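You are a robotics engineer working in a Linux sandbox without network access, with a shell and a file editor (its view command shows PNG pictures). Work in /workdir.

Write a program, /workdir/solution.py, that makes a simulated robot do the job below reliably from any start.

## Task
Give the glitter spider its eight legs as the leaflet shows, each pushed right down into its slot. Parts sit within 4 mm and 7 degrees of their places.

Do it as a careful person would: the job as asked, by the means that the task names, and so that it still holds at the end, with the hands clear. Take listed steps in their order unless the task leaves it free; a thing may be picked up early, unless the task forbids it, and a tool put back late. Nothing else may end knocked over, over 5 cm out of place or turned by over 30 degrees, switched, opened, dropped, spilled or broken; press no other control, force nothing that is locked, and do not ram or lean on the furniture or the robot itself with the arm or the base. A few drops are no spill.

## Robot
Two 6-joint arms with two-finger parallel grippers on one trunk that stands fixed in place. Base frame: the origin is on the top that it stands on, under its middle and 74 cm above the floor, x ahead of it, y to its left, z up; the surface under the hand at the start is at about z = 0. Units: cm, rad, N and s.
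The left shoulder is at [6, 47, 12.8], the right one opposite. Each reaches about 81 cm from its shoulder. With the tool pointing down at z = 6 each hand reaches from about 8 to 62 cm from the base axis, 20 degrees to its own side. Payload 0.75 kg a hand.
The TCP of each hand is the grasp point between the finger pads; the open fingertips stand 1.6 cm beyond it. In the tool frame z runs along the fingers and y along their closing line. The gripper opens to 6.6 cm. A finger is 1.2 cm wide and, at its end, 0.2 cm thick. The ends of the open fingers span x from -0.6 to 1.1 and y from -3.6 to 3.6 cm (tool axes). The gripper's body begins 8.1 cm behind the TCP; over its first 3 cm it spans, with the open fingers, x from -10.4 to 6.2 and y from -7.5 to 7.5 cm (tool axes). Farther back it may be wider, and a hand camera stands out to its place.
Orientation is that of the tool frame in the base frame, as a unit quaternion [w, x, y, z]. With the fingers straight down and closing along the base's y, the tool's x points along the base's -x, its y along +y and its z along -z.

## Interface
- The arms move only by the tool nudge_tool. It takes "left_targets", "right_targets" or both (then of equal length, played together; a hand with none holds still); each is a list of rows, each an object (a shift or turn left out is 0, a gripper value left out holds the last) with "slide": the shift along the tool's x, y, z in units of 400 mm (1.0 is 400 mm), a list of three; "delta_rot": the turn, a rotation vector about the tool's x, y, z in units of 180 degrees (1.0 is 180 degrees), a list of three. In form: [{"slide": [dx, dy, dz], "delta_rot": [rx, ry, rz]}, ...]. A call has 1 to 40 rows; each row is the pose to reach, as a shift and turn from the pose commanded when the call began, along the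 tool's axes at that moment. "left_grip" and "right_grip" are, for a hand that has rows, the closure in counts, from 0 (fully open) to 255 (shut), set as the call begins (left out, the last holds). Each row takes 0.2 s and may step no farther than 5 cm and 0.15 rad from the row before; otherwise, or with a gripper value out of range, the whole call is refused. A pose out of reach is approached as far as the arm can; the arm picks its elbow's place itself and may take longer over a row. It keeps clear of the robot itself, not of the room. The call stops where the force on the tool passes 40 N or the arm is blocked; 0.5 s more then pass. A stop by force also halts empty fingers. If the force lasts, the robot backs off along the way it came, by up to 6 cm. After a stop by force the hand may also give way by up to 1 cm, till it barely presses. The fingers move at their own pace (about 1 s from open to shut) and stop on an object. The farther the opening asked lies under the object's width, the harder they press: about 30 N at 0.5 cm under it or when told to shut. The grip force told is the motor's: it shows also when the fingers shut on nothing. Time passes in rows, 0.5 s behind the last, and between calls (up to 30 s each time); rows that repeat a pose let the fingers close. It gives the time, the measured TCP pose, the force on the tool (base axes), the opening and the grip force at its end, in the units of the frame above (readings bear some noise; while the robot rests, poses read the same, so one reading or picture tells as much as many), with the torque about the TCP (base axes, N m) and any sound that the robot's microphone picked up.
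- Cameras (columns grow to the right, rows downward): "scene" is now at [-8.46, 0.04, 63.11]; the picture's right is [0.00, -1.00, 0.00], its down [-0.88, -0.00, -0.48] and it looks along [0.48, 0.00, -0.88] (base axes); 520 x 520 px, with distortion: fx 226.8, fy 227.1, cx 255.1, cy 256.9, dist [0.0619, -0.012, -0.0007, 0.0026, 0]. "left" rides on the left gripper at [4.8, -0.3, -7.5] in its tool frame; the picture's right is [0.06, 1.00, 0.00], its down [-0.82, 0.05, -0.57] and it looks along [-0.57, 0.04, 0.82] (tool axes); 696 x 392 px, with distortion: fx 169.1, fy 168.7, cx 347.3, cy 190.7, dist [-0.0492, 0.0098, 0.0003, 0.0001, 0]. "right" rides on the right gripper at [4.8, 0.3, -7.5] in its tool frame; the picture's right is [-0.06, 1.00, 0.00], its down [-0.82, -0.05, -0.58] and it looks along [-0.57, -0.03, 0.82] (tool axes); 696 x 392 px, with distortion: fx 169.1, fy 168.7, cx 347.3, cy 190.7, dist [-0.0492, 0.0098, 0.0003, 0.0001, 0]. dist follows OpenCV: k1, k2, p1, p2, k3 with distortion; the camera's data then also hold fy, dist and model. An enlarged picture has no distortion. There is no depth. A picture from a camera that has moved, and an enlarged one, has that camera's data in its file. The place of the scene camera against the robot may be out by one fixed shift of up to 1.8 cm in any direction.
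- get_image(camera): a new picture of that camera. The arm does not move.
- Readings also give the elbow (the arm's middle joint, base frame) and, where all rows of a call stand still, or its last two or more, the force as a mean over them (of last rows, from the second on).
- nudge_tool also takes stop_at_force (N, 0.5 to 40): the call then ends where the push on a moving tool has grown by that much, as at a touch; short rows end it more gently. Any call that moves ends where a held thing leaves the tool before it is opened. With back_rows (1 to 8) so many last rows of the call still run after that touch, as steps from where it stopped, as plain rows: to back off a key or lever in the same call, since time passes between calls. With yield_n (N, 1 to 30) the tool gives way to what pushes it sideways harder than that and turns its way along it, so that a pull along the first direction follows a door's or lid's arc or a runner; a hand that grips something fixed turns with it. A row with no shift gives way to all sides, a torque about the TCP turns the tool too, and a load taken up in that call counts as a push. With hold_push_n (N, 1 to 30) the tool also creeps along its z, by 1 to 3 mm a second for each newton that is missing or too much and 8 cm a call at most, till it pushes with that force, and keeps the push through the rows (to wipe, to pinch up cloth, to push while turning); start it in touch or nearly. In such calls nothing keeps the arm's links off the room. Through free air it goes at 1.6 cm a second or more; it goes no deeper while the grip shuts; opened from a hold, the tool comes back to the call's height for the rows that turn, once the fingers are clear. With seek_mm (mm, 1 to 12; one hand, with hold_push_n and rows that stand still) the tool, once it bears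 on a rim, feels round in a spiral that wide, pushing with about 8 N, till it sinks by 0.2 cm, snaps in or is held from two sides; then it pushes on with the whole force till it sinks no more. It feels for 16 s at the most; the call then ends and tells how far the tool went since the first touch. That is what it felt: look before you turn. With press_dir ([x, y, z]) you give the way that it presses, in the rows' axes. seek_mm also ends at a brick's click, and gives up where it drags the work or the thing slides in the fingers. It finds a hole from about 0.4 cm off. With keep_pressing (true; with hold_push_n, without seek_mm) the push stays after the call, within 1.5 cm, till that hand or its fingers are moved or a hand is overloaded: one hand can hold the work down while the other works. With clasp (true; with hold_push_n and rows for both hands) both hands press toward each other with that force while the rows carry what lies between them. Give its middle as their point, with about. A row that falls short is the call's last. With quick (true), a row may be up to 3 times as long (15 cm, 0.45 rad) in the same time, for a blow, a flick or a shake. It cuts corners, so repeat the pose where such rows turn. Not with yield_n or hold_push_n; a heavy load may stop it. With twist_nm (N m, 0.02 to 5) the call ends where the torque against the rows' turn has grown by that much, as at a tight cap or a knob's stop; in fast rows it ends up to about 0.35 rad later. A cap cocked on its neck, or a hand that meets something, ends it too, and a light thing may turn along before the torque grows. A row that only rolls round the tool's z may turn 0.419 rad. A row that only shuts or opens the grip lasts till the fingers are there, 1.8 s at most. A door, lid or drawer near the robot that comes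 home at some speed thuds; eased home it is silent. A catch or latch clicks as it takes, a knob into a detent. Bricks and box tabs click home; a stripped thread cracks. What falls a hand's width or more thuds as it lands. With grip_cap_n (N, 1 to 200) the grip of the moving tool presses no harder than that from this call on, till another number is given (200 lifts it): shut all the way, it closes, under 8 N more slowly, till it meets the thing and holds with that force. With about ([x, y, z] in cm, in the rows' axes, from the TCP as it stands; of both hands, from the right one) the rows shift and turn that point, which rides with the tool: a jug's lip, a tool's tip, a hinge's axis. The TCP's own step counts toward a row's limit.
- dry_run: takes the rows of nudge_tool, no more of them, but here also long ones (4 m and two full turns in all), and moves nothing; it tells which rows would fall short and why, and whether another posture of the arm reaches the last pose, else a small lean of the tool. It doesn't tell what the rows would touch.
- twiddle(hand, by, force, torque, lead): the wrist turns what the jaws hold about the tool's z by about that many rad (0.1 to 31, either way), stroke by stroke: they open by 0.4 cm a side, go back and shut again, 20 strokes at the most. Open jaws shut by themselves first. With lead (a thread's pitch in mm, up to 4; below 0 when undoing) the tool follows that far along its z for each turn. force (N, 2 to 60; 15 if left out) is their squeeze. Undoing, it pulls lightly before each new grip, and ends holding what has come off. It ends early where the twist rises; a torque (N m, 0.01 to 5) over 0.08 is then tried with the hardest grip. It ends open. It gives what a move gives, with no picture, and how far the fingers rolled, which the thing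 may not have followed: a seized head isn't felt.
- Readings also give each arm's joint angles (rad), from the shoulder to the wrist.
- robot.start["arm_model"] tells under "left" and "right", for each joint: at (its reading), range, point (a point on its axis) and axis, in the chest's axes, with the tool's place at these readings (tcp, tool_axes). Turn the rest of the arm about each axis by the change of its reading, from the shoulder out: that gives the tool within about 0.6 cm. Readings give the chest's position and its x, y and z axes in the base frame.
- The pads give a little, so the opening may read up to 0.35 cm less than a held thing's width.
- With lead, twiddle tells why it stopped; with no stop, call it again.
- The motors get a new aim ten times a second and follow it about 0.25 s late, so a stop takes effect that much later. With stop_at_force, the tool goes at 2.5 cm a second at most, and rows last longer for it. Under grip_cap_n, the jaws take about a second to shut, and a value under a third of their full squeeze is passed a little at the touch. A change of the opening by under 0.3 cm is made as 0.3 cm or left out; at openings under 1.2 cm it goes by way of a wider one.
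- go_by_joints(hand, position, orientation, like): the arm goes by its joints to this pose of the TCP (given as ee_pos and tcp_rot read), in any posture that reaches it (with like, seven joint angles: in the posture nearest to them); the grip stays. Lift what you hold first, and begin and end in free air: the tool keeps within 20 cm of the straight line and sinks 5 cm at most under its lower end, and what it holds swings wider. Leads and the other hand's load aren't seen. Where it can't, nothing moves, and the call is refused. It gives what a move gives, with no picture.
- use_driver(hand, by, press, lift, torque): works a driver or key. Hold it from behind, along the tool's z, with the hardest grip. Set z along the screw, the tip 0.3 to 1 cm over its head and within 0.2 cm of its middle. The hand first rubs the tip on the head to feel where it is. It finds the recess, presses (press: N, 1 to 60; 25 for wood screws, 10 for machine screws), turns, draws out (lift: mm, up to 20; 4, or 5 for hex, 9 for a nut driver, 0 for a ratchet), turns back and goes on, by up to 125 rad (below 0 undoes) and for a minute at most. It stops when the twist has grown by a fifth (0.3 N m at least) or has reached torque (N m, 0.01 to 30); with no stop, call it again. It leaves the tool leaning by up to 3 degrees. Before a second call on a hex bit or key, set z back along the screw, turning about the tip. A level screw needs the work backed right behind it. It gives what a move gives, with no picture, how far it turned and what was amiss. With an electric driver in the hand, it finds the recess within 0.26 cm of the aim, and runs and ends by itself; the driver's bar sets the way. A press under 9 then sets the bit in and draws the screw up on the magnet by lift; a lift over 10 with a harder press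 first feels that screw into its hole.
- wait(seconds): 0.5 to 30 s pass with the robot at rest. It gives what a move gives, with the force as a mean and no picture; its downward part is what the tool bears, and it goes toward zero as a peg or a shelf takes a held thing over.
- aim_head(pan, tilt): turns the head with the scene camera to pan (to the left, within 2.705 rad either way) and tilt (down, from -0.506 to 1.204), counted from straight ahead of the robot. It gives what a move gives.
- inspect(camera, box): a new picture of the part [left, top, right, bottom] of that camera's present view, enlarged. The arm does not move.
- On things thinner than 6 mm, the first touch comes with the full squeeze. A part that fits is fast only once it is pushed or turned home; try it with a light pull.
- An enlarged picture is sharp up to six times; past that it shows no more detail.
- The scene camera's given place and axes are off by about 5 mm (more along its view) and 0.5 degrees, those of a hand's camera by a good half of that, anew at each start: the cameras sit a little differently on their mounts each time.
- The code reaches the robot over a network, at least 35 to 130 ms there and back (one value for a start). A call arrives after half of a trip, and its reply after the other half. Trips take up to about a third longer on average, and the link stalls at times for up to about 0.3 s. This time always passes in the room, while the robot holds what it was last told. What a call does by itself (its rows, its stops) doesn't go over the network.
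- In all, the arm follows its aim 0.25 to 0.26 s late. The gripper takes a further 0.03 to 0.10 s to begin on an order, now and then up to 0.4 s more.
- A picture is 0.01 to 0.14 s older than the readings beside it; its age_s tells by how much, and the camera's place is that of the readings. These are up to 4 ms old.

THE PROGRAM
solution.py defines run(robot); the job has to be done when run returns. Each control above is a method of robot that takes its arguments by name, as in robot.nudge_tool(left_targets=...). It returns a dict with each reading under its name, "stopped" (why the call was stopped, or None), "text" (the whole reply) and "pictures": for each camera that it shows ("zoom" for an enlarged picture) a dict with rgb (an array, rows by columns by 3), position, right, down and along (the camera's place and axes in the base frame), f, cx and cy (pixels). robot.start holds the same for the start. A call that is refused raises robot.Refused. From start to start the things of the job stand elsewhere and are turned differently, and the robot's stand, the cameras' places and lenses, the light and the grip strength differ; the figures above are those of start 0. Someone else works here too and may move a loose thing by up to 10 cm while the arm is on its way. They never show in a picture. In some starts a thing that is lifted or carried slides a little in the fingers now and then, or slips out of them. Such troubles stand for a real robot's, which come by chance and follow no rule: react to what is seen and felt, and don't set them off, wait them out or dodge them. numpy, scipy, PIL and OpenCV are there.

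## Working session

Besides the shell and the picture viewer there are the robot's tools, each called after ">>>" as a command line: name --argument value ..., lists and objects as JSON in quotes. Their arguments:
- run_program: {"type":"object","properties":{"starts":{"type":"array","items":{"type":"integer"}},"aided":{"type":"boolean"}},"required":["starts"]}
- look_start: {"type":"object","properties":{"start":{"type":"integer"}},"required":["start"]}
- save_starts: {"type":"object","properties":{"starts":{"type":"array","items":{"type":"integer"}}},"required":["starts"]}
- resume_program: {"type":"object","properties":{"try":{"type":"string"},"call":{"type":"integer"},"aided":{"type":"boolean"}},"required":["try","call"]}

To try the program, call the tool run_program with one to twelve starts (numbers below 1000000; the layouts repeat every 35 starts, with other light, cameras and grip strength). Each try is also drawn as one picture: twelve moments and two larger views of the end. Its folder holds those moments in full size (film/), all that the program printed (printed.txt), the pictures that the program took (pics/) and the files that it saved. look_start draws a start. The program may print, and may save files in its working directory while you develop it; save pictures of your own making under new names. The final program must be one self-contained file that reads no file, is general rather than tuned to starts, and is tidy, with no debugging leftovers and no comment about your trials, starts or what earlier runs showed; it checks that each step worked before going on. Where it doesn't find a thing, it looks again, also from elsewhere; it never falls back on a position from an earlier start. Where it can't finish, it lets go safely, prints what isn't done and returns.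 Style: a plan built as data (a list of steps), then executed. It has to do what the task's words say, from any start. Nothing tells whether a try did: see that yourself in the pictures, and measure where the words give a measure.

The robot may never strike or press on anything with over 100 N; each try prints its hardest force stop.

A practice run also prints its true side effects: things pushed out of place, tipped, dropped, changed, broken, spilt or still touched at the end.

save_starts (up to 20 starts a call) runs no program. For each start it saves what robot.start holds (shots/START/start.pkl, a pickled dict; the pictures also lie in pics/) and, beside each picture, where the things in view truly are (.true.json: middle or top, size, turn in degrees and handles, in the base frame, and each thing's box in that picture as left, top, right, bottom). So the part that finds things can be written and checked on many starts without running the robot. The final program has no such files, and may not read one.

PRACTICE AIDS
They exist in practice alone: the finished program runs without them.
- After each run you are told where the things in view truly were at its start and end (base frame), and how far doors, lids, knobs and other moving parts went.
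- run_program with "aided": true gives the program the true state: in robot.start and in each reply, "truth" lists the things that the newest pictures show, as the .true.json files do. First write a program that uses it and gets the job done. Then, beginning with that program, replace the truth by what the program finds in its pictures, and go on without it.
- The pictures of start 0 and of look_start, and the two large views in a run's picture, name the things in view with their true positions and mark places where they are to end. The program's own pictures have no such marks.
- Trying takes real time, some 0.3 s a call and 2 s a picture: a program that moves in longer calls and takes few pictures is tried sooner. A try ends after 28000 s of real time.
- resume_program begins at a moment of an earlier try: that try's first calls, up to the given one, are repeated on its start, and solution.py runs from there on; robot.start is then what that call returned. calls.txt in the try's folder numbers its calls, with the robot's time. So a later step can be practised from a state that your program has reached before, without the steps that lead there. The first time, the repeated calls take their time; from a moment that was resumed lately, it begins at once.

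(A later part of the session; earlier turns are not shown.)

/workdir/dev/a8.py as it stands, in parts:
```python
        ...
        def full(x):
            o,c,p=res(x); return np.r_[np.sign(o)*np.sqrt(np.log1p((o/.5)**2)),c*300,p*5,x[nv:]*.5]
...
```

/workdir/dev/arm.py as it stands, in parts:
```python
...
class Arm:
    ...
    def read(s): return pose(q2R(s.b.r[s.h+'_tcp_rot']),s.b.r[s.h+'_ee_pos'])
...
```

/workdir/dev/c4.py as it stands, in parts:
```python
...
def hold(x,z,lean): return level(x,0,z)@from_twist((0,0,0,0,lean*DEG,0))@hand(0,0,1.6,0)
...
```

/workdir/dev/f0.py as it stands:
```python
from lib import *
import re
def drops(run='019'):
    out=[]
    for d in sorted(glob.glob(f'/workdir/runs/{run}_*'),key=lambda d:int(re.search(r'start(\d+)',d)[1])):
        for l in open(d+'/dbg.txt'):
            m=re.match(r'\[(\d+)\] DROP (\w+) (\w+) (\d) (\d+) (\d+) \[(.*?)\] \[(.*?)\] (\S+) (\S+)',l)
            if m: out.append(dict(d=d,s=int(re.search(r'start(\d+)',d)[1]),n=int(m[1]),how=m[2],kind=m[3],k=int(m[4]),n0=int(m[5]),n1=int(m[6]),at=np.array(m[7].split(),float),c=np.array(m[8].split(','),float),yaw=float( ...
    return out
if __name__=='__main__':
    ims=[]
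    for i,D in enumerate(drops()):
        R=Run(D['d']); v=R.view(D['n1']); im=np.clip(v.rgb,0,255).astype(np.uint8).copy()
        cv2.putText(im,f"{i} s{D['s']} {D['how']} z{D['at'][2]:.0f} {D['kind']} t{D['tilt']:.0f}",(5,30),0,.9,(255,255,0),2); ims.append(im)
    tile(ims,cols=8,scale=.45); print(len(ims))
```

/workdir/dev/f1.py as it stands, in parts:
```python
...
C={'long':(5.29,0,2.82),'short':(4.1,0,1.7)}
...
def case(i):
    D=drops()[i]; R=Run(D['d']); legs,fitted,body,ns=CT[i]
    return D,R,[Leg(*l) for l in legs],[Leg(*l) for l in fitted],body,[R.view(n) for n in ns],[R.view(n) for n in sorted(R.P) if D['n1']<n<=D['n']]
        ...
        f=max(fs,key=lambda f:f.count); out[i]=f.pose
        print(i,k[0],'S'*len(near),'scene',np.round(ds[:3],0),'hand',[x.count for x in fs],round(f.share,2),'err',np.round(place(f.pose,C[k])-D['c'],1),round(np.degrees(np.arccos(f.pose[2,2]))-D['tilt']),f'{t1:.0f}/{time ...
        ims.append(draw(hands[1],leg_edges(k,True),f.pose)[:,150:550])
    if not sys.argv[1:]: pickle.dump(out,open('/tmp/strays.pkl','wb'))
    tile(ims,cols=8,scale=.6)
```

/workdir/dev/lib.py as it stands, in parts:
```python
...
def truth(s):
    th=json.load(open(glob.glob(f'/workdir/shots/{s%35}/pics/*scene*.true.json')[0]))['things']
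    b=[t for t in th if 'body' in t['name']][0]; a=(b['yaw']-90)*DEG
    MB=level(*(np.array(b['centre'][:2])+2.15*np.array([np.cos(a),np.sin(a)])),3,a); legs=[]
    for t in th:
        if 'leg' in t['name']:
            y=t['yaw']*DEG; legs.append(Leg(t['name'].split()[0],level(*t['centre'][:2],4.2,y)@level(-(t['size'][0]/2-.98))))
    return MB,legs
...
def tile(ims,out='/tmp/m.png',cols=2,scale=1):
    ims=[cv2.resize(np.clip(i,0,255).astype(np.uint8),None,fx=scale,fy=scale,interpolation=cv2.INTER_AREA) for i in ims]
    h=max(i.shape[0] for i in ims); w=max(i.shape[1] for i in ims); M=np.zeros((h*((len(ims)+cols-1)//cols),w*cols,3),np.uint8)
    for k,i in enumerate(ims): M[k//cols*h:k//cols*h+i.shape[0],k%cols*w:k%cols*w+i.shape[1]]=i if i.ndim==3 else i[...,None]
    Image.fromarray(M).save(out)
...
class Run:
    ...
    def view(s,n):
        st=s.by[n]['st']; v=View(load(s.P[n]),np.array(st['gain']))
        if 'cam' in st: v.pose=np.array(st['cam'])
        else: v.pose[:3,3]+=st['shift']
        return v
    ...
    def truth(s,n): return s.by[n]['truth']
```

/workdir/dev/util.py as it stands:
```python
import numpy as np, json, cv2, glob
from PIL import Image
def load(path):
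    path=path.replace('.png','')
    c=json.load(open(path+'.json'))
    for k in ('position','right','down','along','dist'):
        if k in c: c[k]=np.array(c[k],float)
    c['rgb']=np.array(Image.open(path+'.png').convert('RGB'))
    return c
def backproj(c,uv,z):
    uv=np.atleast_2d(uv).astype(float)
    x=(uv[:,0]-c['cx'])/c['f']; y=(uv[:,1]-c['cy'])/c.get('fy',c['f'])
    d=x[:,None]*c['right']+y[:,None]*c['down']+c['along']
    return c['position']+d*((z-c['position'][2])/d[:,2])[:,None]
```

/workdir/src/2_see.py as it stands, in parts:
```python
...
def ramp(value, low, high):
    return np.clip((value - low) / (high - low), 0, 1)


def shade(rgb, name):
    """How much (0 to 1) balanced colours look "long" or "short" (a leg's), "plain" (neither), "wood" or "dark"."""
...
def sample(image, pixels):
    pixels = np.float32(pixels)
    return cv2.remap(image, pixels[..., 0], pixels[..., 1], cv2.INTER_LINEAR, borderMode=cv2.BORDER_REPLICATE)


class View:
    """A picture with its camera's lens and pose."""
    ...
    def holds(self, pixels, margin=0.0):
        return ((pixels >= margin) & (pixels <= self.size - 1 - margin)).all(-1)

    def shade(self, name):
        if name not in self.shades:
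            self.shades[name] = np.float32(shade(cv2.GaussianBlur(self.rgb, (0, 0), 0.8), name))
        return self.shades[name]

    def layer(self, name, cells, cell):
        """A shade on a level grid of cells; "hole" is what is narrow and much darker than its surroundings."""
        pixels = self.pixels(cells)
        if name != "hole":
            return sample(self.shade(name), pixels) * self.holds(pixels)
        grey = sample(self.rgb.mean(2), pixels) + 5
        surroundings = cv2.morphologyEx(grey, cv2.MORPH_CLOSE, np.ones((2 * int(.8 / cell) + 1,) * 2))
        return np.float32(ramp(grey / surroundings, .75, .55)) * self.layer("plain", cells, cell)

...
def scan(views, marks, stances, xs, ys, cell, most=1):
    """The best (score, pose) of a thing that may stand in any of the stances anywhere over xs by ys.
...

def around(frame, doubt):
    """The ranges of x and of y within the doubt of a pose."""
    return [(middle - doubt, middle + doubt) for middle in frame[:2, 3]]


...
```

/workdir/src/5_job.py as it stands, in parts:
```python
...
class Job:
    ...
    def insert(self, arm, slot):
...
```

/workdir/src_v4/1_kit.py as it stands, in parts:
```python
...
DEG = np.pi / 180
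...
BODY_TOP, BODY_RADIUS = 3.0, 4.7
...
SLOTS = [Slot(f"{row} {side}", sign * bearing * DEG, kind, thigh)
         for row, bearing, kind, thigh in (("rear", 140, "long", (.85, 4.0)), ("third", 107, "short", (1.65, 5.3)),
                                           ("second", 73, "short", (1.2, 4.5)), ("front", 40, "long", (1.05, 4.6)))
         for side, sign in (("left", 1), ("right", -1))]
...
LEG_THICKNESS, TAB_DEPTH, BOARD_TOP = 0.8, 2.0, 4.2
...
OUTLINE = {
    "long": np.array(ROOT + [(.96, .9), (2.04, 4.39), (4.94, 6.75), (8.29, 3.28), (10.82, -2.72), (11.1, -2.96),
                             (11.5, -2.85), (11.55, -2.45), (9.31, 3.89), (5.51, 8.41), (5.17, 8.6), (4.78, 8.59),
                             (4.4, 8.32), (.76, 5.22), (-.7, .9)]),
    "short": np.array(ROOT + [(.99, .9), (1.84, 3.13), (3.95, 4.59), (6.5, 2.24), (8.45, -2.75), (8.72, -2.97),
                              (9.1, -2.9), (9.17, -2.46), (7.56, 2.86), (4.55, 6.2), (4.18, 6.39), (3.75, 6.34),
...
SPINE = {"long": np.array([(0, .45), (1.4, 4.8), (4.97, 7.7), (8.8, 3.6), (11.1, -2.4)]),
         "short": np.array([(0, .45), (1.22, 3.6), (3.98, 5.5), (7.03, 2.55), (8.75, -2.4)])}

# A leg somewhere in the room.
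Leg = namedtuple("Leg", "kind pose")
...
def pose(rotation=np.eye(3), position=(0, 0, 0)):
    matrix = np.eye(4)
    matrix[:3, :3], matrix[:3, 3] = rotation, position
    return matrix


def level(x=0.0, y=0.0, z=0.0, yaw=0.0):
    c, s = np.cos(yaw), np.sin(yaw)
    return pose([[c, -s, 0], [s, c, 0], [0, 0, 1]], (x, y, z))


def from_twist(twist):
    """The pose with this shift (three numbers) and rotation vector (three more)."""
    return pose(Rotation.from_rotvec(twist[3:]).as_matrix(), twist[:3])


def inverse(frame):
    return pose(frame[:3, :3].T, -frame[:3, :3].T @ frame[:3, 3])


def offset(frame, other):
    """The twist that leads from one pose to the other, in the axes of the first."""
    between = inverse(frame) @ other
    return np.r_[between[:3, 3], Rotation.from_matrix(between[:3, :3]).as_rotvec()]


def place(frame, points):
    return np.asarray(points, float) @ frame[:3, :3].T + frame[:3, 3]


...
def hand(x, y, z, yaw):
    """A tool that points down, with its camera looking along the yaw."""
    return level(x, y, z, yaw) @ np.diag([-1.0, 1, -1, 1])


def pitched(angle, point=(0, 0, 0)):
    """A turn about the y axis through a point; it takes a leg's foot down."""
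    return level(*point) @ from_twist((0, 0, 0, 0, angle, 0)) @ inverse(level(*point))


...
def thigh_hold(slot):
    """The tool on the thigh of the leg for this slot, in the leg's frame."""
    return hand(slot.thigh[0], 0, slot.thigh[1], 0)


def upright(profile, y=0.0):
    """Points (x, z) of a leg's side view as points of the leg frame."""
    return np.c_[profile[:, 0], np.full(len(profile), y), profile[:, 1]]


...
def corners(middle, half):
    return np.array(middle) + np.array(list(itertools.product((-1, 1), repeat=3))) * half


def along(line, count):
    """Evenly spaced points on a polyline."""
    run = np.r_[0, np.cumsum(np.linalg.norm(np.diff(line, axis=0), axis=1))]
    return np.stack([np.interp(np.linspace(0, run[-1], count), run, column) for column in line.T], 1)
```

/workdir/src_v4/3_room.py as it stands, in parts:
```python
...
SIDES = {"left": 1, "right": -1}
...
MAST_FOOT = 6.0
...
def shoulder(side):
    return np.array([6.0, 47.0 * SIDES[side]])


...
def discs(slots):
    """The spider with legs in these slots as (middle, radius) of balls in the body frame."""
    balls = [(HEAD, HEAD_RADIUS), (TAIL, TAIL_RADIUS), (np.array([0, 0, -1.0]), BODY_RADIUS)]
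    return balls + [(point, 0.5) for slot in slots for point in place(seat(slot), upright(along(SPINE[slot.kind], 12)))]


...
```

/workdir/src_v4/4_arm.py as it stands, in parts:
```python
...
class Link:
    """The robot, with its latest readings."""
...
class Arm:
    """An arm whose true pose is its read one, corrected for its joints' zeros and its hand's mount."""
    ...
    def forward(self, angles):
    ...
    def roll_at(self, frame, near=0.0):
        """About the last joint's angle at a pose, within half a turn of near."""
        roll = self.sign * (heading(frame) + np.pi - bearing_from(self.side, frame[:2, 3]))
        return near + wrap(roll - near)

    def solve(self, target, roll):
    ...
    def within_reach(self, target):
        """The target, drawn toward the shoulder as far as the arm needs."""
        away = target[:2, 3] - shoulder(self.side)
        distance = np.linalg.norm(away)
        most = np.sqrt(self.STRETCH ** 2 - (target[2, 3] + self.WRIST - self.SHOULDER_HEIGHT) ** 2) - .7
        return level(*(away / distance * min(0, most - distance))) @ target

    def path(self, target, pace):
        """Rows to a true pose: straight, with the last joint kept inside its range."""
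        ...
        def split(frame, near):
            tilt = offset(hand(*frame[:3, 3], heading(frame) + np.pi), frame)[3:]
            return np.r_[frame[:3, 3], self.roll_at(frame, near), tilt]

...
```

```bash
cd /workdir && cat > /tmp/q.py <<'E'
import sys; sys.path.insert(0,'/workdir/dev')
from lib import *
import pickle
A=[];B=[]
for s in range(35):
    th=json.load(open(glob.glob(f'/workdir/shots/{s}/pics/*scene*.true.json')[0]))['things']
    for t in th:
        if 'leaflet' in t['name']: A.append(t['centre']+[t['yaw']]+t['size'])
        if 'board' in t['name']: B.append([t['centre'][0],abs(t['centre'][1])])
A=np.array(A); print(A.min(0),A.max(0)); B=np.array(B); print(B.min(0),B.max(0)); print([t['name'] for t in th])
st=pickle.load(open('/workdir/shots/0/start.pkl','rb'))
m=st['arm_model']['left']; print(np.array(m['range'])/DEG); print(np.array(m['point']))
for s in (3,25,61):
    R=Run(f'018_start{s}')
    for l in R.L:
        if l['r'].get('stopped'):
            side='left' if 'left_targets' in l['args'] else 'right'
            print(s,l['n'],[ (np.round(R.by[k]['r'].get(side+'_ee_pos',[0]),0),R.by[k]['r'].get('clock')) for k in (l['n']-5,l['n']-1,l['n'])])
E
python3 /tmp/q.py; cd dev; python3 f0.py
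```

```text
[ 50.9 -10.7  13.3 -94.   42.   19.3  26.5] [ 62.4   7.6  13.3 -86.   42.   19.3  26.5]
[22.3 18.4] [36.7 37.7]
['spider body', 'long spider leg', 'short spider leg', 'long spider leg', 'short spider leg', 'short spider leg', 'short spider leg', 'long spider leg', 'long spider leg', 'spider parts board', 'spider fittings board', 'spider leaflet']
[[-175.  175.]
 [-104.   70.]
 [   0.    0.]
 [   2.  178.]
 [-175.  175.]
 [-105.  126.]
 [-175.  175.]]
[[ 6.   47.   -4.8 ]
 [ 6.   47.    0.  ]
 [ 6.   47.    0.  ]
 [12.54 39.11 28.82]
 [25.19 23.84 31.45]
 [31.52 16.21 32.76]
 [31.38 16.38 22.29]]
3 98 [(array([ 20., -31.,  25.]), 152.9), (array([ 19., -21.,  25.]), 157.2), (array([ 19., -21.,  10.]), 160.0)]
25 342 [(array([0]), None), (array([ 14., -26.,  15.]), 433.4), (array([ 14., -25.,  24.]), 434.8)]
61 497 [(array([ 39., -31.,   9.]), 659.8), (array([ 39., -31.,  12.]), 664.8), (array([ 39., -31.,  18.]), 666.3)]
35
```

View /tmp/m.png

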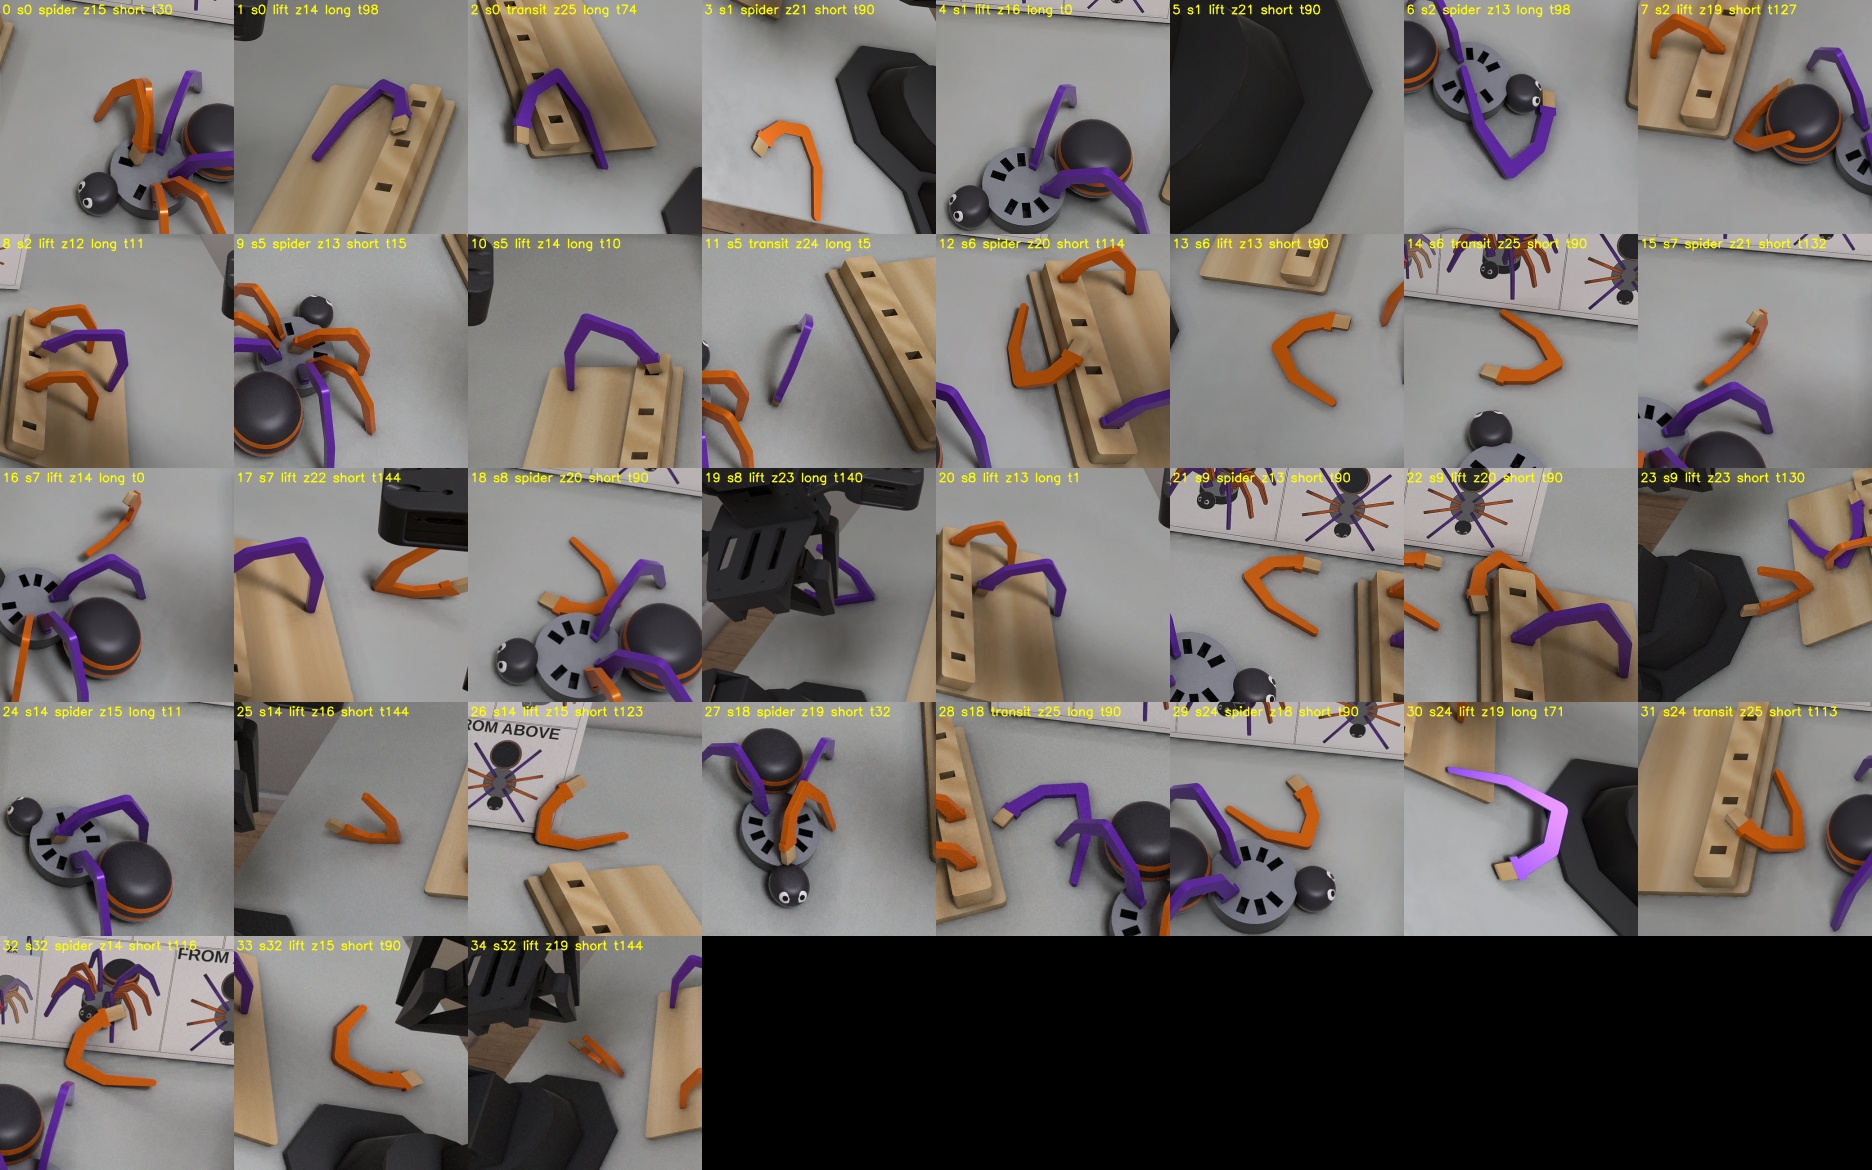

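```bash
cd /workdir
cat > dev/g1.py <<'E'
from f1 import *
def layer(self, name, cells, cell):
    pixels = self.pixels(cells)
    if name not in ("hole","line"):
        return sample(self.shade(name), pixels) * self.holds(pixels)
    grey = sample(self.rgb.mean(2), pixels) + 5
    surroundings = cv2.morphologyEx(grey, cv2.MORPH_CLOSE, np.ones((2 * int(.8 / cell) + 1,) * 2))
    return np.float32(ramp(grey / surroundings, *((.75, .55) if name=="hole" else (.92,.75)))) * self.layer("plain", cells, cell)
View.layer=layer
def find_leaflet(views):
    edge=np.c_[np.zeros(43),np.arange(-21,22),np.zeros(43)]
    marks=[(edge,"line",1),(np.r_[edge-(1,0,0),edge-(2,0,0),edge-(3,0,0)],"line",-2),(edge[[0,1,-2,-1]]*1.15,"line",-.3)]
    return scan(views,marks,[level(yaw=a*DEG) for a in np.arange(-10,10.1,.5)],(36,60),(-18,18),.2)[0]
ims=[]
for d in sorted(glob.glob('/workdir/runs/018_*')+glob.glob('/workdir/runs/019_*')):
    R=Run(d); s=int(d.split('start')[-1])
    ns=[n for n in R.P if R.by[n]['name']=='inspect' and R.by[n]['args']['camera']=='scene' and R.by[n]['st']['body'] is not None]
    # tiles: three consecutive calls
    trip=[n for n in ns if n+1 in ns and n+2 in ns and n+3 in ns and n+4 not in ns][3]
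    vs=[R.view(n) for n in (trip,trip+1,trip+2)]
    sc,M=find_leaflet(vs)
    t=[t for t in R.truth(trip+1) if 'leaflet' in t['name']][0]
    T=level(*t['centre'][:2],0,(t['yaw']+90)*DEG)
    print(s,round(sc,2),np.round(offset(T,M)[[0,1,5]]*[1,1,57.3],1),end=' | ')
    if len(ims)<2:
        for v in vs:
            im=np.clip(v.rgb,0,255).astype(np.uint8).copy()
            def box(F,mid,half):
                P=v.pixels(place(F,corners(mid,half)))
                for a,b in itertools.combinations(range(8),2):
                    if bin(a^b).count('1')==1: cv2.line(im,tuple(np.int32(P[a])),tuple(np.int32(P[b])),(0,255,0),1)
            box(M@pitched(32*DEG),(.5,0,15),(.5,21,15))
            for l in truth(s)[1]: box(l.pose,(0,0,-2),(2.3,3,2)); box(l.pose,(5.25,0,-3.6),(8.45,3.45,.6))
            for y in (47,-47): box(level(6,y),(0,0,3),(7,7,3))
            ims.append(im)
tile(ims,cols=3,scale=.9)
E
cd dev && python3 g1.py
```

```text
Traceback (most recent call last):
  File "/workdir/dev/g1.py", line 22, in <module>
    t=[t for t in R.truth(trip+1) if 'leaflet' in t['name']][0]
      ~~~~~~~~~~~~~~~~~~~~~~~~~~~~~~~~~~~~~~~~~~~~~~~~~~~~~~^^^
IndexError: list index out of range
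```

View /tmp/m.png

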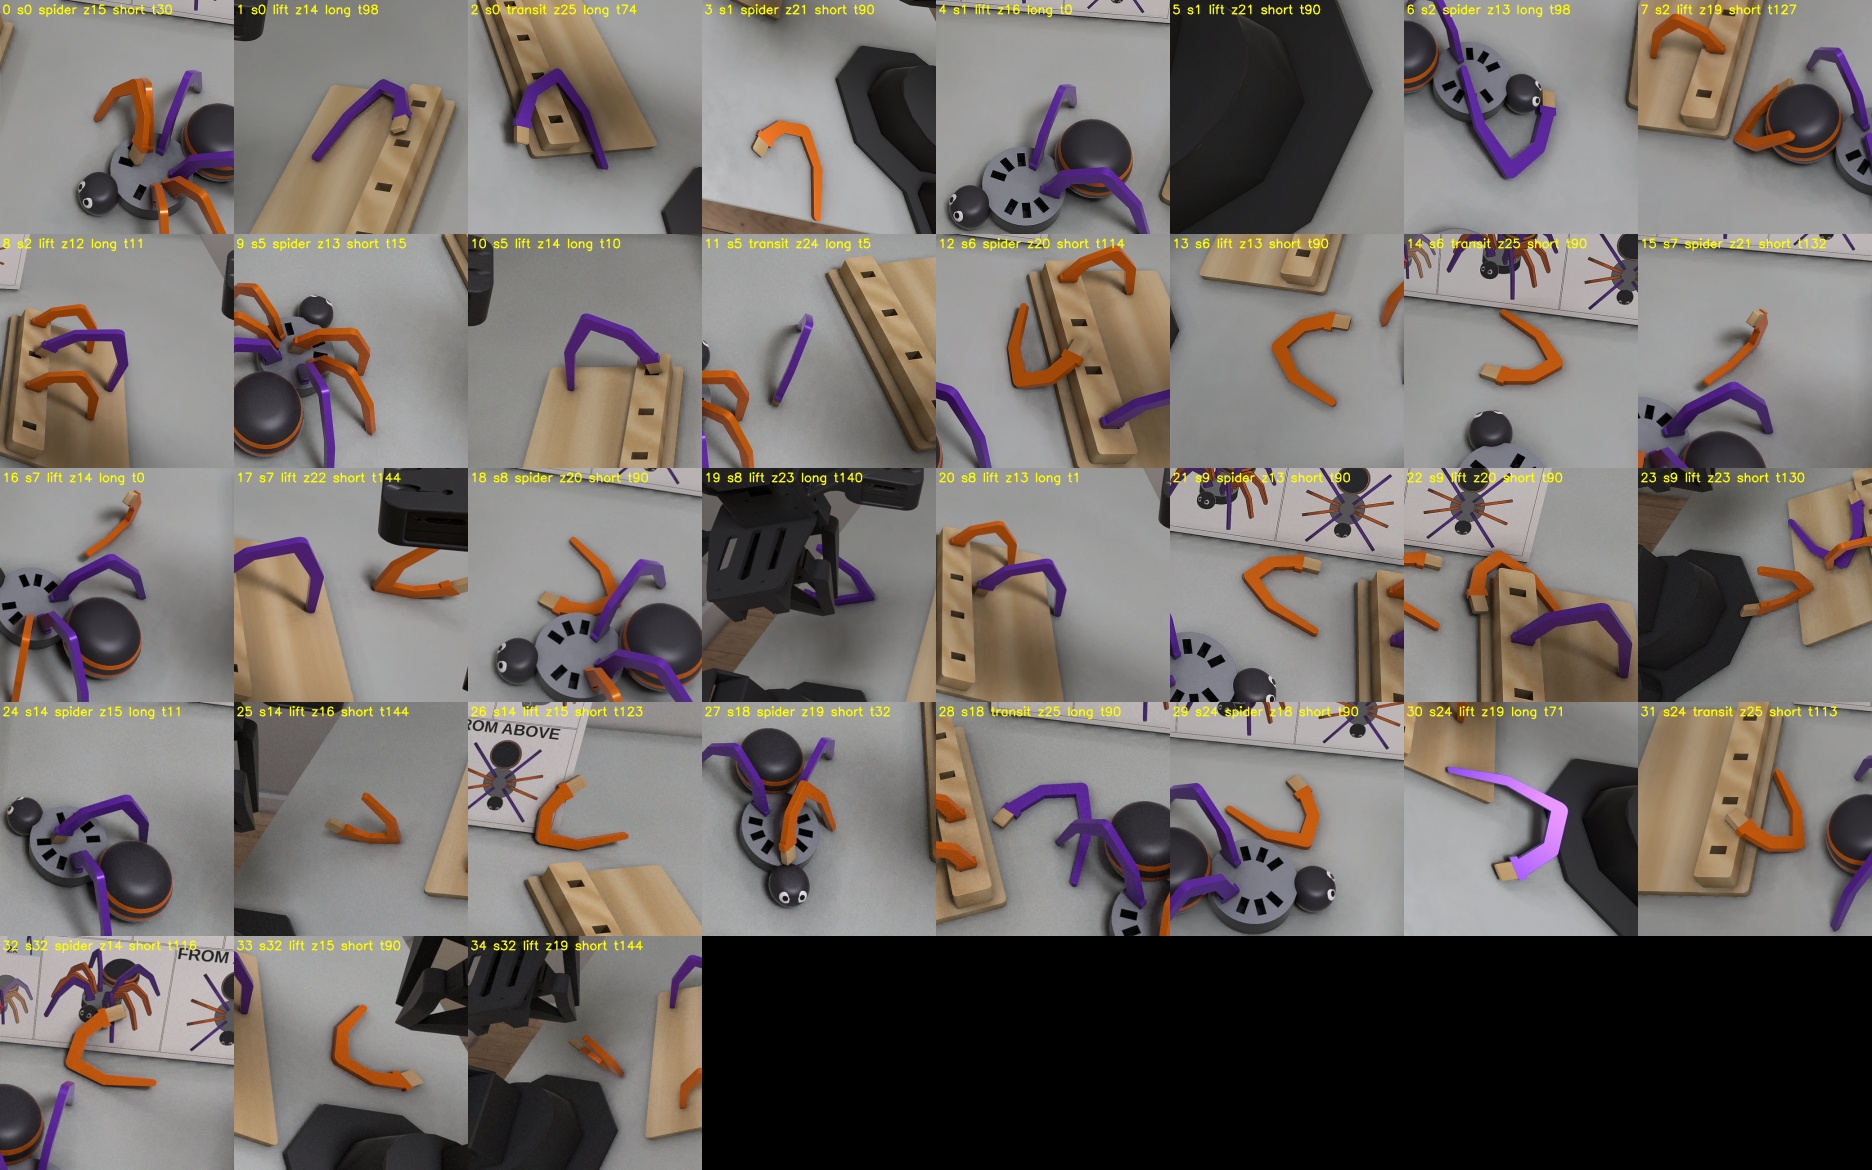

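```bash
cd /workdir/dev && python3 - <<'E'
s=open('g1.py').read()
s=s.replace("t=[t for t in R.truth(trip+1) if","t=[t for t in json.load(open(glob.glob(f'/workdir/shots/{s%35}/pics/*scene*.true.json')[0]))['things'] if")
open('g1.py','w').write(s)
E
python3 g1.py
```

```text
13 0.79 [-9. -0.  0.] | 14 0.88 [-9.5 -0.5  0. ] | 18 0.91 [-9.2  0.2  1. ] | 24 0.88 [-9.1  0.  -0.5] | 25 0.72 [-9.9 -1.2 -0.5] | 26 0.92 [-9.6  0.7  0. ] | 3 0.83 [-9.1 -0.5  0.5] | 32 0.85 [-9.6  1.5  0.5] | 36 0.81 [-8.9 -0.4  0.5] | 4 0.94 [-9.6  0.   1. ] | 61 0.88 [-9.4  0.3 -0.5] | 9 0.83 [-9.8 -0.1  1. ] | 0 0.83 [-8.3 -0.   0.5] | 1 0.81 [-9.1  0.   0.5] | 14 0.83 [-9.7 -0.7 -0.5] | 18 0.92 [-9.2  0.4  0.5] | 2 0.84 [-9.9  0.5  0.5] | 24 0.89 [-9.1  0.  -0.5] | 32 0.86 [-9.6  0.9  0. ] | 5 0.85 [-8.9  0.6  0. ] | 6 0.79 [-9.3 -0.3  0.5] | 7 0.82 [-8.8 -0.1  2. ] | 8 0.86 [-9.2 -1.1  0. ] | 9 0.84 [-9.8  0.1  1. ] | 
```

View /tmp/m.png

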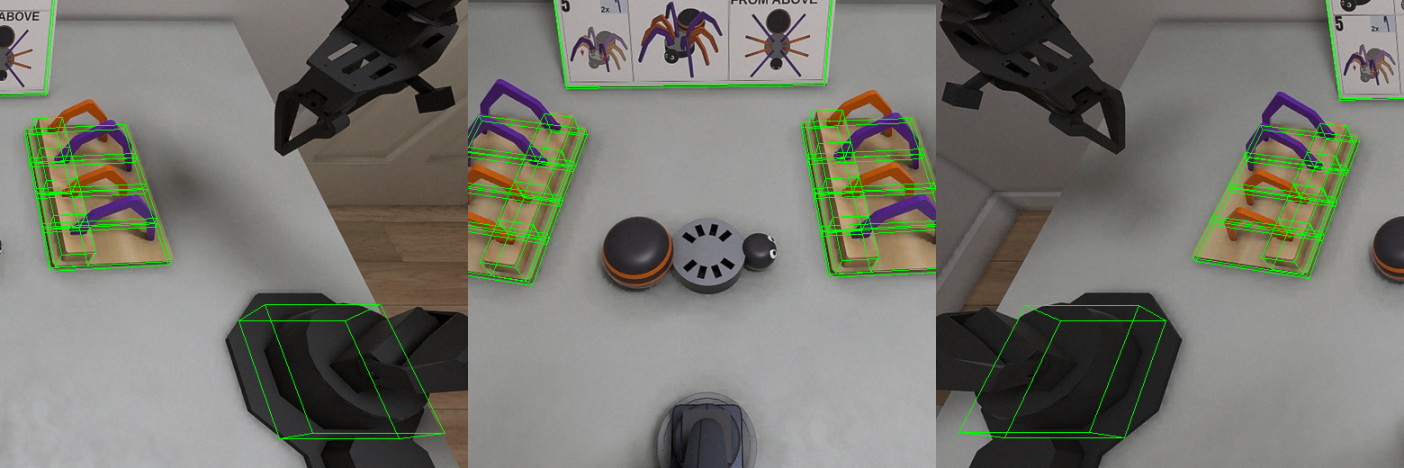

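```bash
cd /workdir && cp -r src src_v5 && python3 - <<'E'
import re
p='src/2_see.py'; s=open(p).read()
s=s.replace('''        """A shade on a level grid of cells; "hole" is what is narrow and much darker than its surroundings."""
        pixels = self.pixels(cells)
        if name != "hole":
''','''        """A shade on a level grid of cells; a "line" is narrow and darker than its surroundings, a "hole" much so."""
        pixels, darkness = self.pixels(cells), {"line": (.92, .75), "hole": (.75, .55)}.get(name)
        if not darkness:
''').replace("ramp(grey / surroundings, .75, .55)","ramp(grey / surroundings, *darkness)")
s=s.replace('''def around(frame, doubt):''','''def find_leaflet(views):
    """The middle of the leaflet's foot: a long line with the bare table before it."""
    foot = along(np.array([(0, -LEAFLET_WIDTH / 2, 0), (0, LEAFLET_WIDTH / 2, 0)]), 43)
    marks = [(foot, "line", 1), (np.concatenate([foot - (x, 0, 0) for x in (1, 2, 3)]), "line", -2),
             (foot[[0, 1, -2, -1]] * 1.15, "line", -.3)]
    return scan(views, marks, [level(yaw=yaw) for yaw in np.arange(-10, 11) * DEG], (36, 60), (-18, 18), .2)[0][1]


def around(frame, doubt):''')
open(p,'w').write(s)
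p='src/1_kit.py'; s=open(p).read()
s=s.replace('''# A leg somewhere in the room.''','''LEAFLET_WIDTH, LEAFLET_LEAN = 42.0, 32 * DEG

# A leg somewhere in the room.''')
open(p,'w').write(s)
p='src/4_arm.py'; s=open(p).read()
s=s.replace('''        away = target[:2, 3] - shoulder(self.side)
        distance = np.linalg.norm(away)
        most = np.sqrt(self.STRETCH ** 2 - (target[2, 3] + self.WRIST - self.SHOULDER_HEIGHT) ** 2) - .7
        return level(*(away / distance * min(0, most - distance))) @ target
''','''        wrist = place(target, (0, 0, -self.WRIST)) - (*shoulder(self.side), self.SHOULDER_HEIGHT)
        distance, most = np.linalg.norm(wrist[:2]), np.sqrt(self.STRETCH ** 2 - wrist[2] ** 2) - .7
        return level(*(wrist[:2] / distance * min(0, most - distance))) @ target

    def reaches(self, target):
        """Whether the arm gets to a pose with its joints well inside their ranges and its wrist bent."""
        if not np.allclose(self.within_reach(target), target):
            return False
        angles = self.solve(target, self.roll_at(target))
        low, high = np.array(self.model["range"]).T
        inside = np.minimum(angles - low, high - angles)[self.JOINTS].min()
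        return inside > 6 * DEG and angles[5] > 20 * DEG and np.abs(offset(self.forward(angles), target)).max() < .01
''')
open(p,'w').write(s)
E
cat > src/3_stray.py <<'E'
# ----------------------------------------------------------------------- holds on a leg that fell

OPENING = 2.3
FINGERTIP = level(z=1.5)

# The tool in a leg's frame, the leg's width there, and how much less sure it is than a square hold.
Hold = namedtuple("Hold", "pose width risk")
Box = namedtuple("Box", "pose half")


def hand_boxes(frame):
    """A hand, from the fingertips to the wrist."""
    depths = [0, .5, 1.2, 2.2, 3.5, 5, 7, 9.7]
    fingers = [Box(frame @ level(.05 + .09 * far, 0, 1.6 - (near + far) / 2),
                   (.55 + .36 * far, OPENING / 2 + min(.15 + .44 * far, 2.85), (far - near) / 2))
               for near, far in zip(depths, depths[1:])]
    return fingers + [Box(frame @ level(-2.1, 0, -13.1), (8.3, 7.5, 5))]


def skin(box):
    steps = [np.linspace(-1, 1, 2 + int(half * 1.3)) for half in box.half]
    points = np.array(list(itertools.product(*steps)))
    return place(box.pose, points[np.abs(points).max(1) == 1] * box.half)


HAND_SKIN = np.concatenate([skin(box) for box in hand_boxes(np.eye(4))])


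def hand_gaps(frames, boxes, balls=(), give=0.0):
    """The least gap that a hand has in each pose, less a margin toward the wrist; it may rest on things by give."""
    points = np.array([place(frame, HAND_SKIN) for frame in frames]) + (0, 0, give)
    gaps = np.full(points.shape[:2], np.inf)
    for box in boxes:
        gaps = np.minimum(gaps, (np.abs(place(inverse(box.pose), points)) - box.half).max(2))
    for middle, radius in balls:
        gaps = np.minimum(gaps, np.linalg.norm(points - middle, axis=2) - radius)
    return (gaps - .04 * np.minimum(1.6 - HAND_SKIN[:, 2], 10)).min(1)


def obstacles(body, legs, stands, leaflet):
    """Boxes and balls round the table, the boards under the legs' stands, the leaflet, the robot and the spider."""
    boxes = [Box(level(z=-50), (200, 200, 50)), Box(body @ level(z=-BODY_TOP / 2), (4.3, 4.3, BODY_TOP / 2)),
             Box(leaflet @ pitched(LEAFLET_LEAN) @ level(3, 0, 15), (3, LEAFLET_WIDTH / 2, 15)),
             Box(level(-3), (3 + MAST_FOOT, MAST_FOOT, 60))]
    boxes += [Box(level(*shoulder(side), 0, yaw), (7.5, 7.5, 20)) for side in SIDES for yaw in (0,)]
    for stand in stands:
        boxes += [Box(stand @ level(z=-2), (2, 3, 2)), Box(stand @ level(5.25, 0, -3.6), (8.45, 3.45, .6))]
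    balls = [(place(body, middle), radius) for middle, radius in discs([])[:2]]
    return boxes, balls + [(point, .6) for leg in legs for point in place(leg.pose, upright(along(SPINE[leg.kind], 20)))]


def face_holds(kind):
    return [Hold(level(*point) @ pitched(angle) @ hand(0, 0, 1.1, flip), LEG_THICKNESS, .1)
            for point in upright(along(SPINE[kind], 10))[1:-1]
            for angle in np.arange(0, 360, 20) * DEG for flip in (0, np.pi)]


def edge_holds(kind, limbs, leans=(0,), tips=(0,)):
    """Holds across the limbs, from either face; the tool may lean along the limb and tip over it."""
    holds = []
    for limb, part, face, flip, lean, tip in itertools.product(limbs, (.3, .6), (1, -1), (0, np.pi), leans, tips):
        start, end = SPINE[kind][limb:limb + 2]
        x, z = start + part * (end - start)
        width = 2 * cv2.pointPolygonTest(np.float32(OUTLINE[kind]), (x, z), True)
        frame = level(x, 0, z) @ pitched(-np.arctan2(*(end - start)[::-1])) @ from_twist((0, 0, 0, face * np.pi / 2, 0, 0))
        frame = frame @ level(z=.55 * abs(np.sin(lean)) - .5) @ pitched(lean) @ from_twist((0, 0, 0, tip, 0, 0))
        holds.append(Hold(frame @ hand(0, 0, 1.6, flip), width, abs(lean) / 2 + 2 * abs(tip)))
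    return holds


def aims(slot):
    """The holds that a leg is handed on to: the thigh hold, and those on the shin that lead to it."""
    thigh = Hold(thigh_hold(slot), LEG_THICKNESS, 0)
    shin = edge_holds(slot.kind, [3])
    return thigh, [hold for hold, gap in zip(shin, handover_gaps(thigh, [hold.pose for hold in shin])) if gap > 0]


def handover_gaps(hold, others):
    """The gaps between a hand at this hold and one at each other pose, if they are about square to each other."""
    square = np.abs([hold.pose[:3, 2] @ other[:3, 2] for other in others]) < .4
    return np.where(square, hand_gaps(others, hand_boxes(hold.pose)), -1)


def ranked_holds(slot, leg, boxes, balls):
    """The holds on a fallen leg that have room: the sooner they lead to the thigh hold, the earlier."""
    thigh, shin = aims(slot)
    holds = [thigh] + face_holds(leg.kind) + edge_holds(leg.kind, range(4), np.arange(-2, 3) * 18 * DEG, (-.3, 0, .3))
    holds = [hold for hold in holds if (leg.pose @ hold.pose)[2, 2] < -np.cos(48 * DEG)]
    poses = np.array([hold.pose for hold in holds])
    gaps = hand_gaps(leg.pose @ poses, boxes, balls, give=.45)
    handovers = np.select([[hold is thigh for hold in holds], handover_gaps(thigh, poses) > 0,
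                           np.max([handover_gaps(hold, poses) for hold in shin], 0) > 0], [0, 1, 2], 3)
    costs = (handovers * .6 + [hold.risk for hold in holds] + np.arccos(-(leg.pose @ poses)[:, 2, 2]) / 2
             - 2 * np.minimum(gaps, .3))
    return [holds[index] + (handovers[index], gaps[index]) for index in np.argsort(costs) if gaps[index] > 0]


E
cat > dev/g2.py <<'E'
from f1 import *
import pickle
S=pickle.load(open('/tmp/strays.pkl','rb'))
class FakeRobot:
    start=pickle.load(open('/workdir/shots/0/start.pkl','rb'))
link=Link(FakeRobot); arms={s:Arm(link,s) for s in SIDES}
for sl in SLOTS[::2]:
    th,sh=aims(sl); print(sl.name,len(sh),np.round(handover_gaps(th,[h.pose for h in edge_holds(sl.kind,[3])]),1),[round(h.width,2) for h in sh[::4]])
print(len(HAND_SKIN))
for i in (map(int,sys.argv[1:]) if sys.argv[1:] else S):
    if i in (15,22,27): continue
    D,R,legs,fitted,body,tiles,hands=case(i); t=time.time(); k=D['kind']; leg=Leg(k,S[i])
    known=[l for l in legs if not (np.linalg.norm(place(l.pose,C[l.kind])-D['c'])<2.5 and l.kind==k)]+fitted
    slot=SLOTS[0 if k=='long' else 2]
    H=ranked_holds(slot,leg,*obstacles(body,known,[l.pose for l in truth(D['s'])[1]],find_leaflet(tiles)))
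    r=next(((j,a.side,h) for j,h in enumerate(H) for a in arms.values() if a.reaches(leg.pose@h[0])),None)
    print(i,k[0],np.round(D['c']),int(D['tilt']),np.bincount([h[3] for h in H],minlength=4), r and (r[0],r[1][0],'face' if abs(r[2][0][1,1])>.9 else 'edge',f'risk {r[2][2]:.1f} n{r[2][3]} gap {r[2][4]:.1f} tilt {np.degrees(np.arccos(-(leg.pose@r[2][0])[2,2])):.0f}'),f'{time.time()-t:.0f}s')
E
cd dev && python3 g2.py
```

```text
rear left 8 [1.8 1.3 1.8 1.3 2.6 1.3 2.6 1.3] [1.05, 0.93]
third left 8 [1.3 1.3 1.3 1.3 2.4 1.3 2.4 1.3] [1.07, 0.94]
second left 8 [1.1 1.3 1.1 1.3 1.8 1.3 1.8 1.3] [1.07, 0.94]
front left 8 [1.7 1.3 1.7 1.3 2.7 1.3 2.7 1.3] [1.05, 0.93]
888
0 s [27.  5.  6.] 30 [ 0  1  0 45] (3, 'l', 'edge', 'risk 0.3 n3 gap 2.1 tilt 29') 1s
1 l [36. 32.  3.] 98 [  0  30   0 157] (0, 'l', 'edge', 'risk 0.0 n1 gap 0.7 tilt 23') 2s
2 l [ 20. -25.   4.] 74 [  0  13   0 126] (0, 'r', 'edge', 'risk 0.0 n1 gap 0.6 tilt 20') 2s
3 s [ -1. -27.   0.] 90 [ 0 41  0 91] (0, 'r', 'edge', 'risk 0.0 n1 gap 0.9 tilt 7') 3s
6 l [17. -4.  2.] 98 [ 0 11  0 25] (0, 'l', 'edge', 'risk 0.2 n1 gap 1.6 tilt 17') 2s
7 s [22. 14.  3.] 127 [0 4 0 1] (0, 'l', 'edge', 'risk 0.9 n1 gap 0.4 tilt 30') 2s
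8 l [ 35. -32.   8.] 11 [ 1  0 55  9] (0, 'r', 'face', 'risk 0.0 n0 gap 2.7 tilt 11') 1s
9 s [21. -6.  6.] 15 [ 1  0 50  7] (0, 'r', 'face', 'risk 0.0 n0 gap 1.5 tilt 15') 1s
10 l [41. 28.  8.] 10 [ 1  0 55  9] (0, 'l', 'face', 'risk 0.0 n0 gap 4.6 tilt 11') 1s
11 l [ 28. -16.   5.] 5 [ 1  0 59 12] (0, 'r', 'face', 'risk 0.0 n0 gap 4.2 tilt 4') 1s
12 s [ 28. -15.   2.] 114 [ 0 28  0 33] (0, 'l', 'edge', 'risk 0.0 n1 gap 0.6 tilt 38') 1s
13 s [10. 20.  0.] 90 [ 0 35  0 44] (0, 'l', 'edge', 'risk 0.0 n1 gap 0.5 tilt 2') 2s
14 s [40.  2.  0.] 90 [ 0 28  0 58] (0, 'r', 'edge', 'risk 0.0 n1 gap 0.4 tilt 1') 2s
17 s [ 42. -56.   4.] 144 [ 0  3  9 50] (0, 'r', 'face', 'risk 0.1 n1 gap 0.6 tilt 44') 1s
18 s [30.  1.  0.] 90 [ 0 18  0 14] (0, 'l', 'edge', 'risk 0.0 n1 gap 0.5 tilt 0') 3s
19 l [30. 53.  5.] 140 [ 0 12 13 55] (0, 'l', 'face', 'risk 0.1 n1 gap 0.8 tilt 39') 1s
20 l [ 32. -30.   6.] 1 [ 1  0 65 10] (0, 'r', 'face', 'risk 0.0 n0 gap 1.9 tilt 1') 1s
21 s [ 35. -10.   0.] 90 [ 0 25  0 42] (0, 'r', 'edge', 'risk 0.0 n1 gap 0.4 tilt 3') 3s
23 s [11. 32.  5.] 130 [ 0 19  0 11] (0, 'l', 'face', 'risk 0.1 n1 gap 1.2 tilt 27') 1s
24 l [25. -6.  7.] 11 [ 1  0 54  1] (0, 'l', 'face', 'risk 0.0 n0 gap 2.4 tilt 11') 1s
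25 s [28. 36.  4.] 144 [ 0  4  8 43] (0, 'l', 'face', 'risk 0.1 n1 gap 0.5 tilt 43') 1s
26 s [ 51. -32.   3.] 123 [ 0 10  0 33] (3, 'r', 'edge', 'risk 0.8 n1 gap 0.5 tilt 33') 1s
28 l [32.  5.  0.] 90 [ 0  2  0 59] (0, 'l', 'edge', 'risk 0.0 n1 gap 0.4 tilt 2') 3s
29 s [32. -1.  0.] 90 [ 0 22  0 47] (0, 'l', 'edge', 'risk 0.0 n1 gap 1.0 tilt 5') 3s
30 l [  8. -32.   3.] 71 [ 0 28  0 34] (1, 'r', 'edge', 'risk 0.0 n1 gap 1.1 tilt 23') 2s
31 s [22. 21.  2.] 113 [0 0 0 1] (0, 'l', 'edge', 'risk 0.9 n3 gap 0.1 tilt 2') 1s
32 s [40. -7.  2.] 116 [ 0  9  0 13] (0, 'l', 'edge', 'risk 0.2 n1 gap 1.2 tilt 26') 1s
33 s [ 24. -51.   0.] 90 [ 0 20  0 22] (0, 'r', 'edge', 'risk 0.2 n1 gap 1.3 tilt 10') 2s
34 s [19. 43.  4.] 144 [0 0 0 0] None 1s
```

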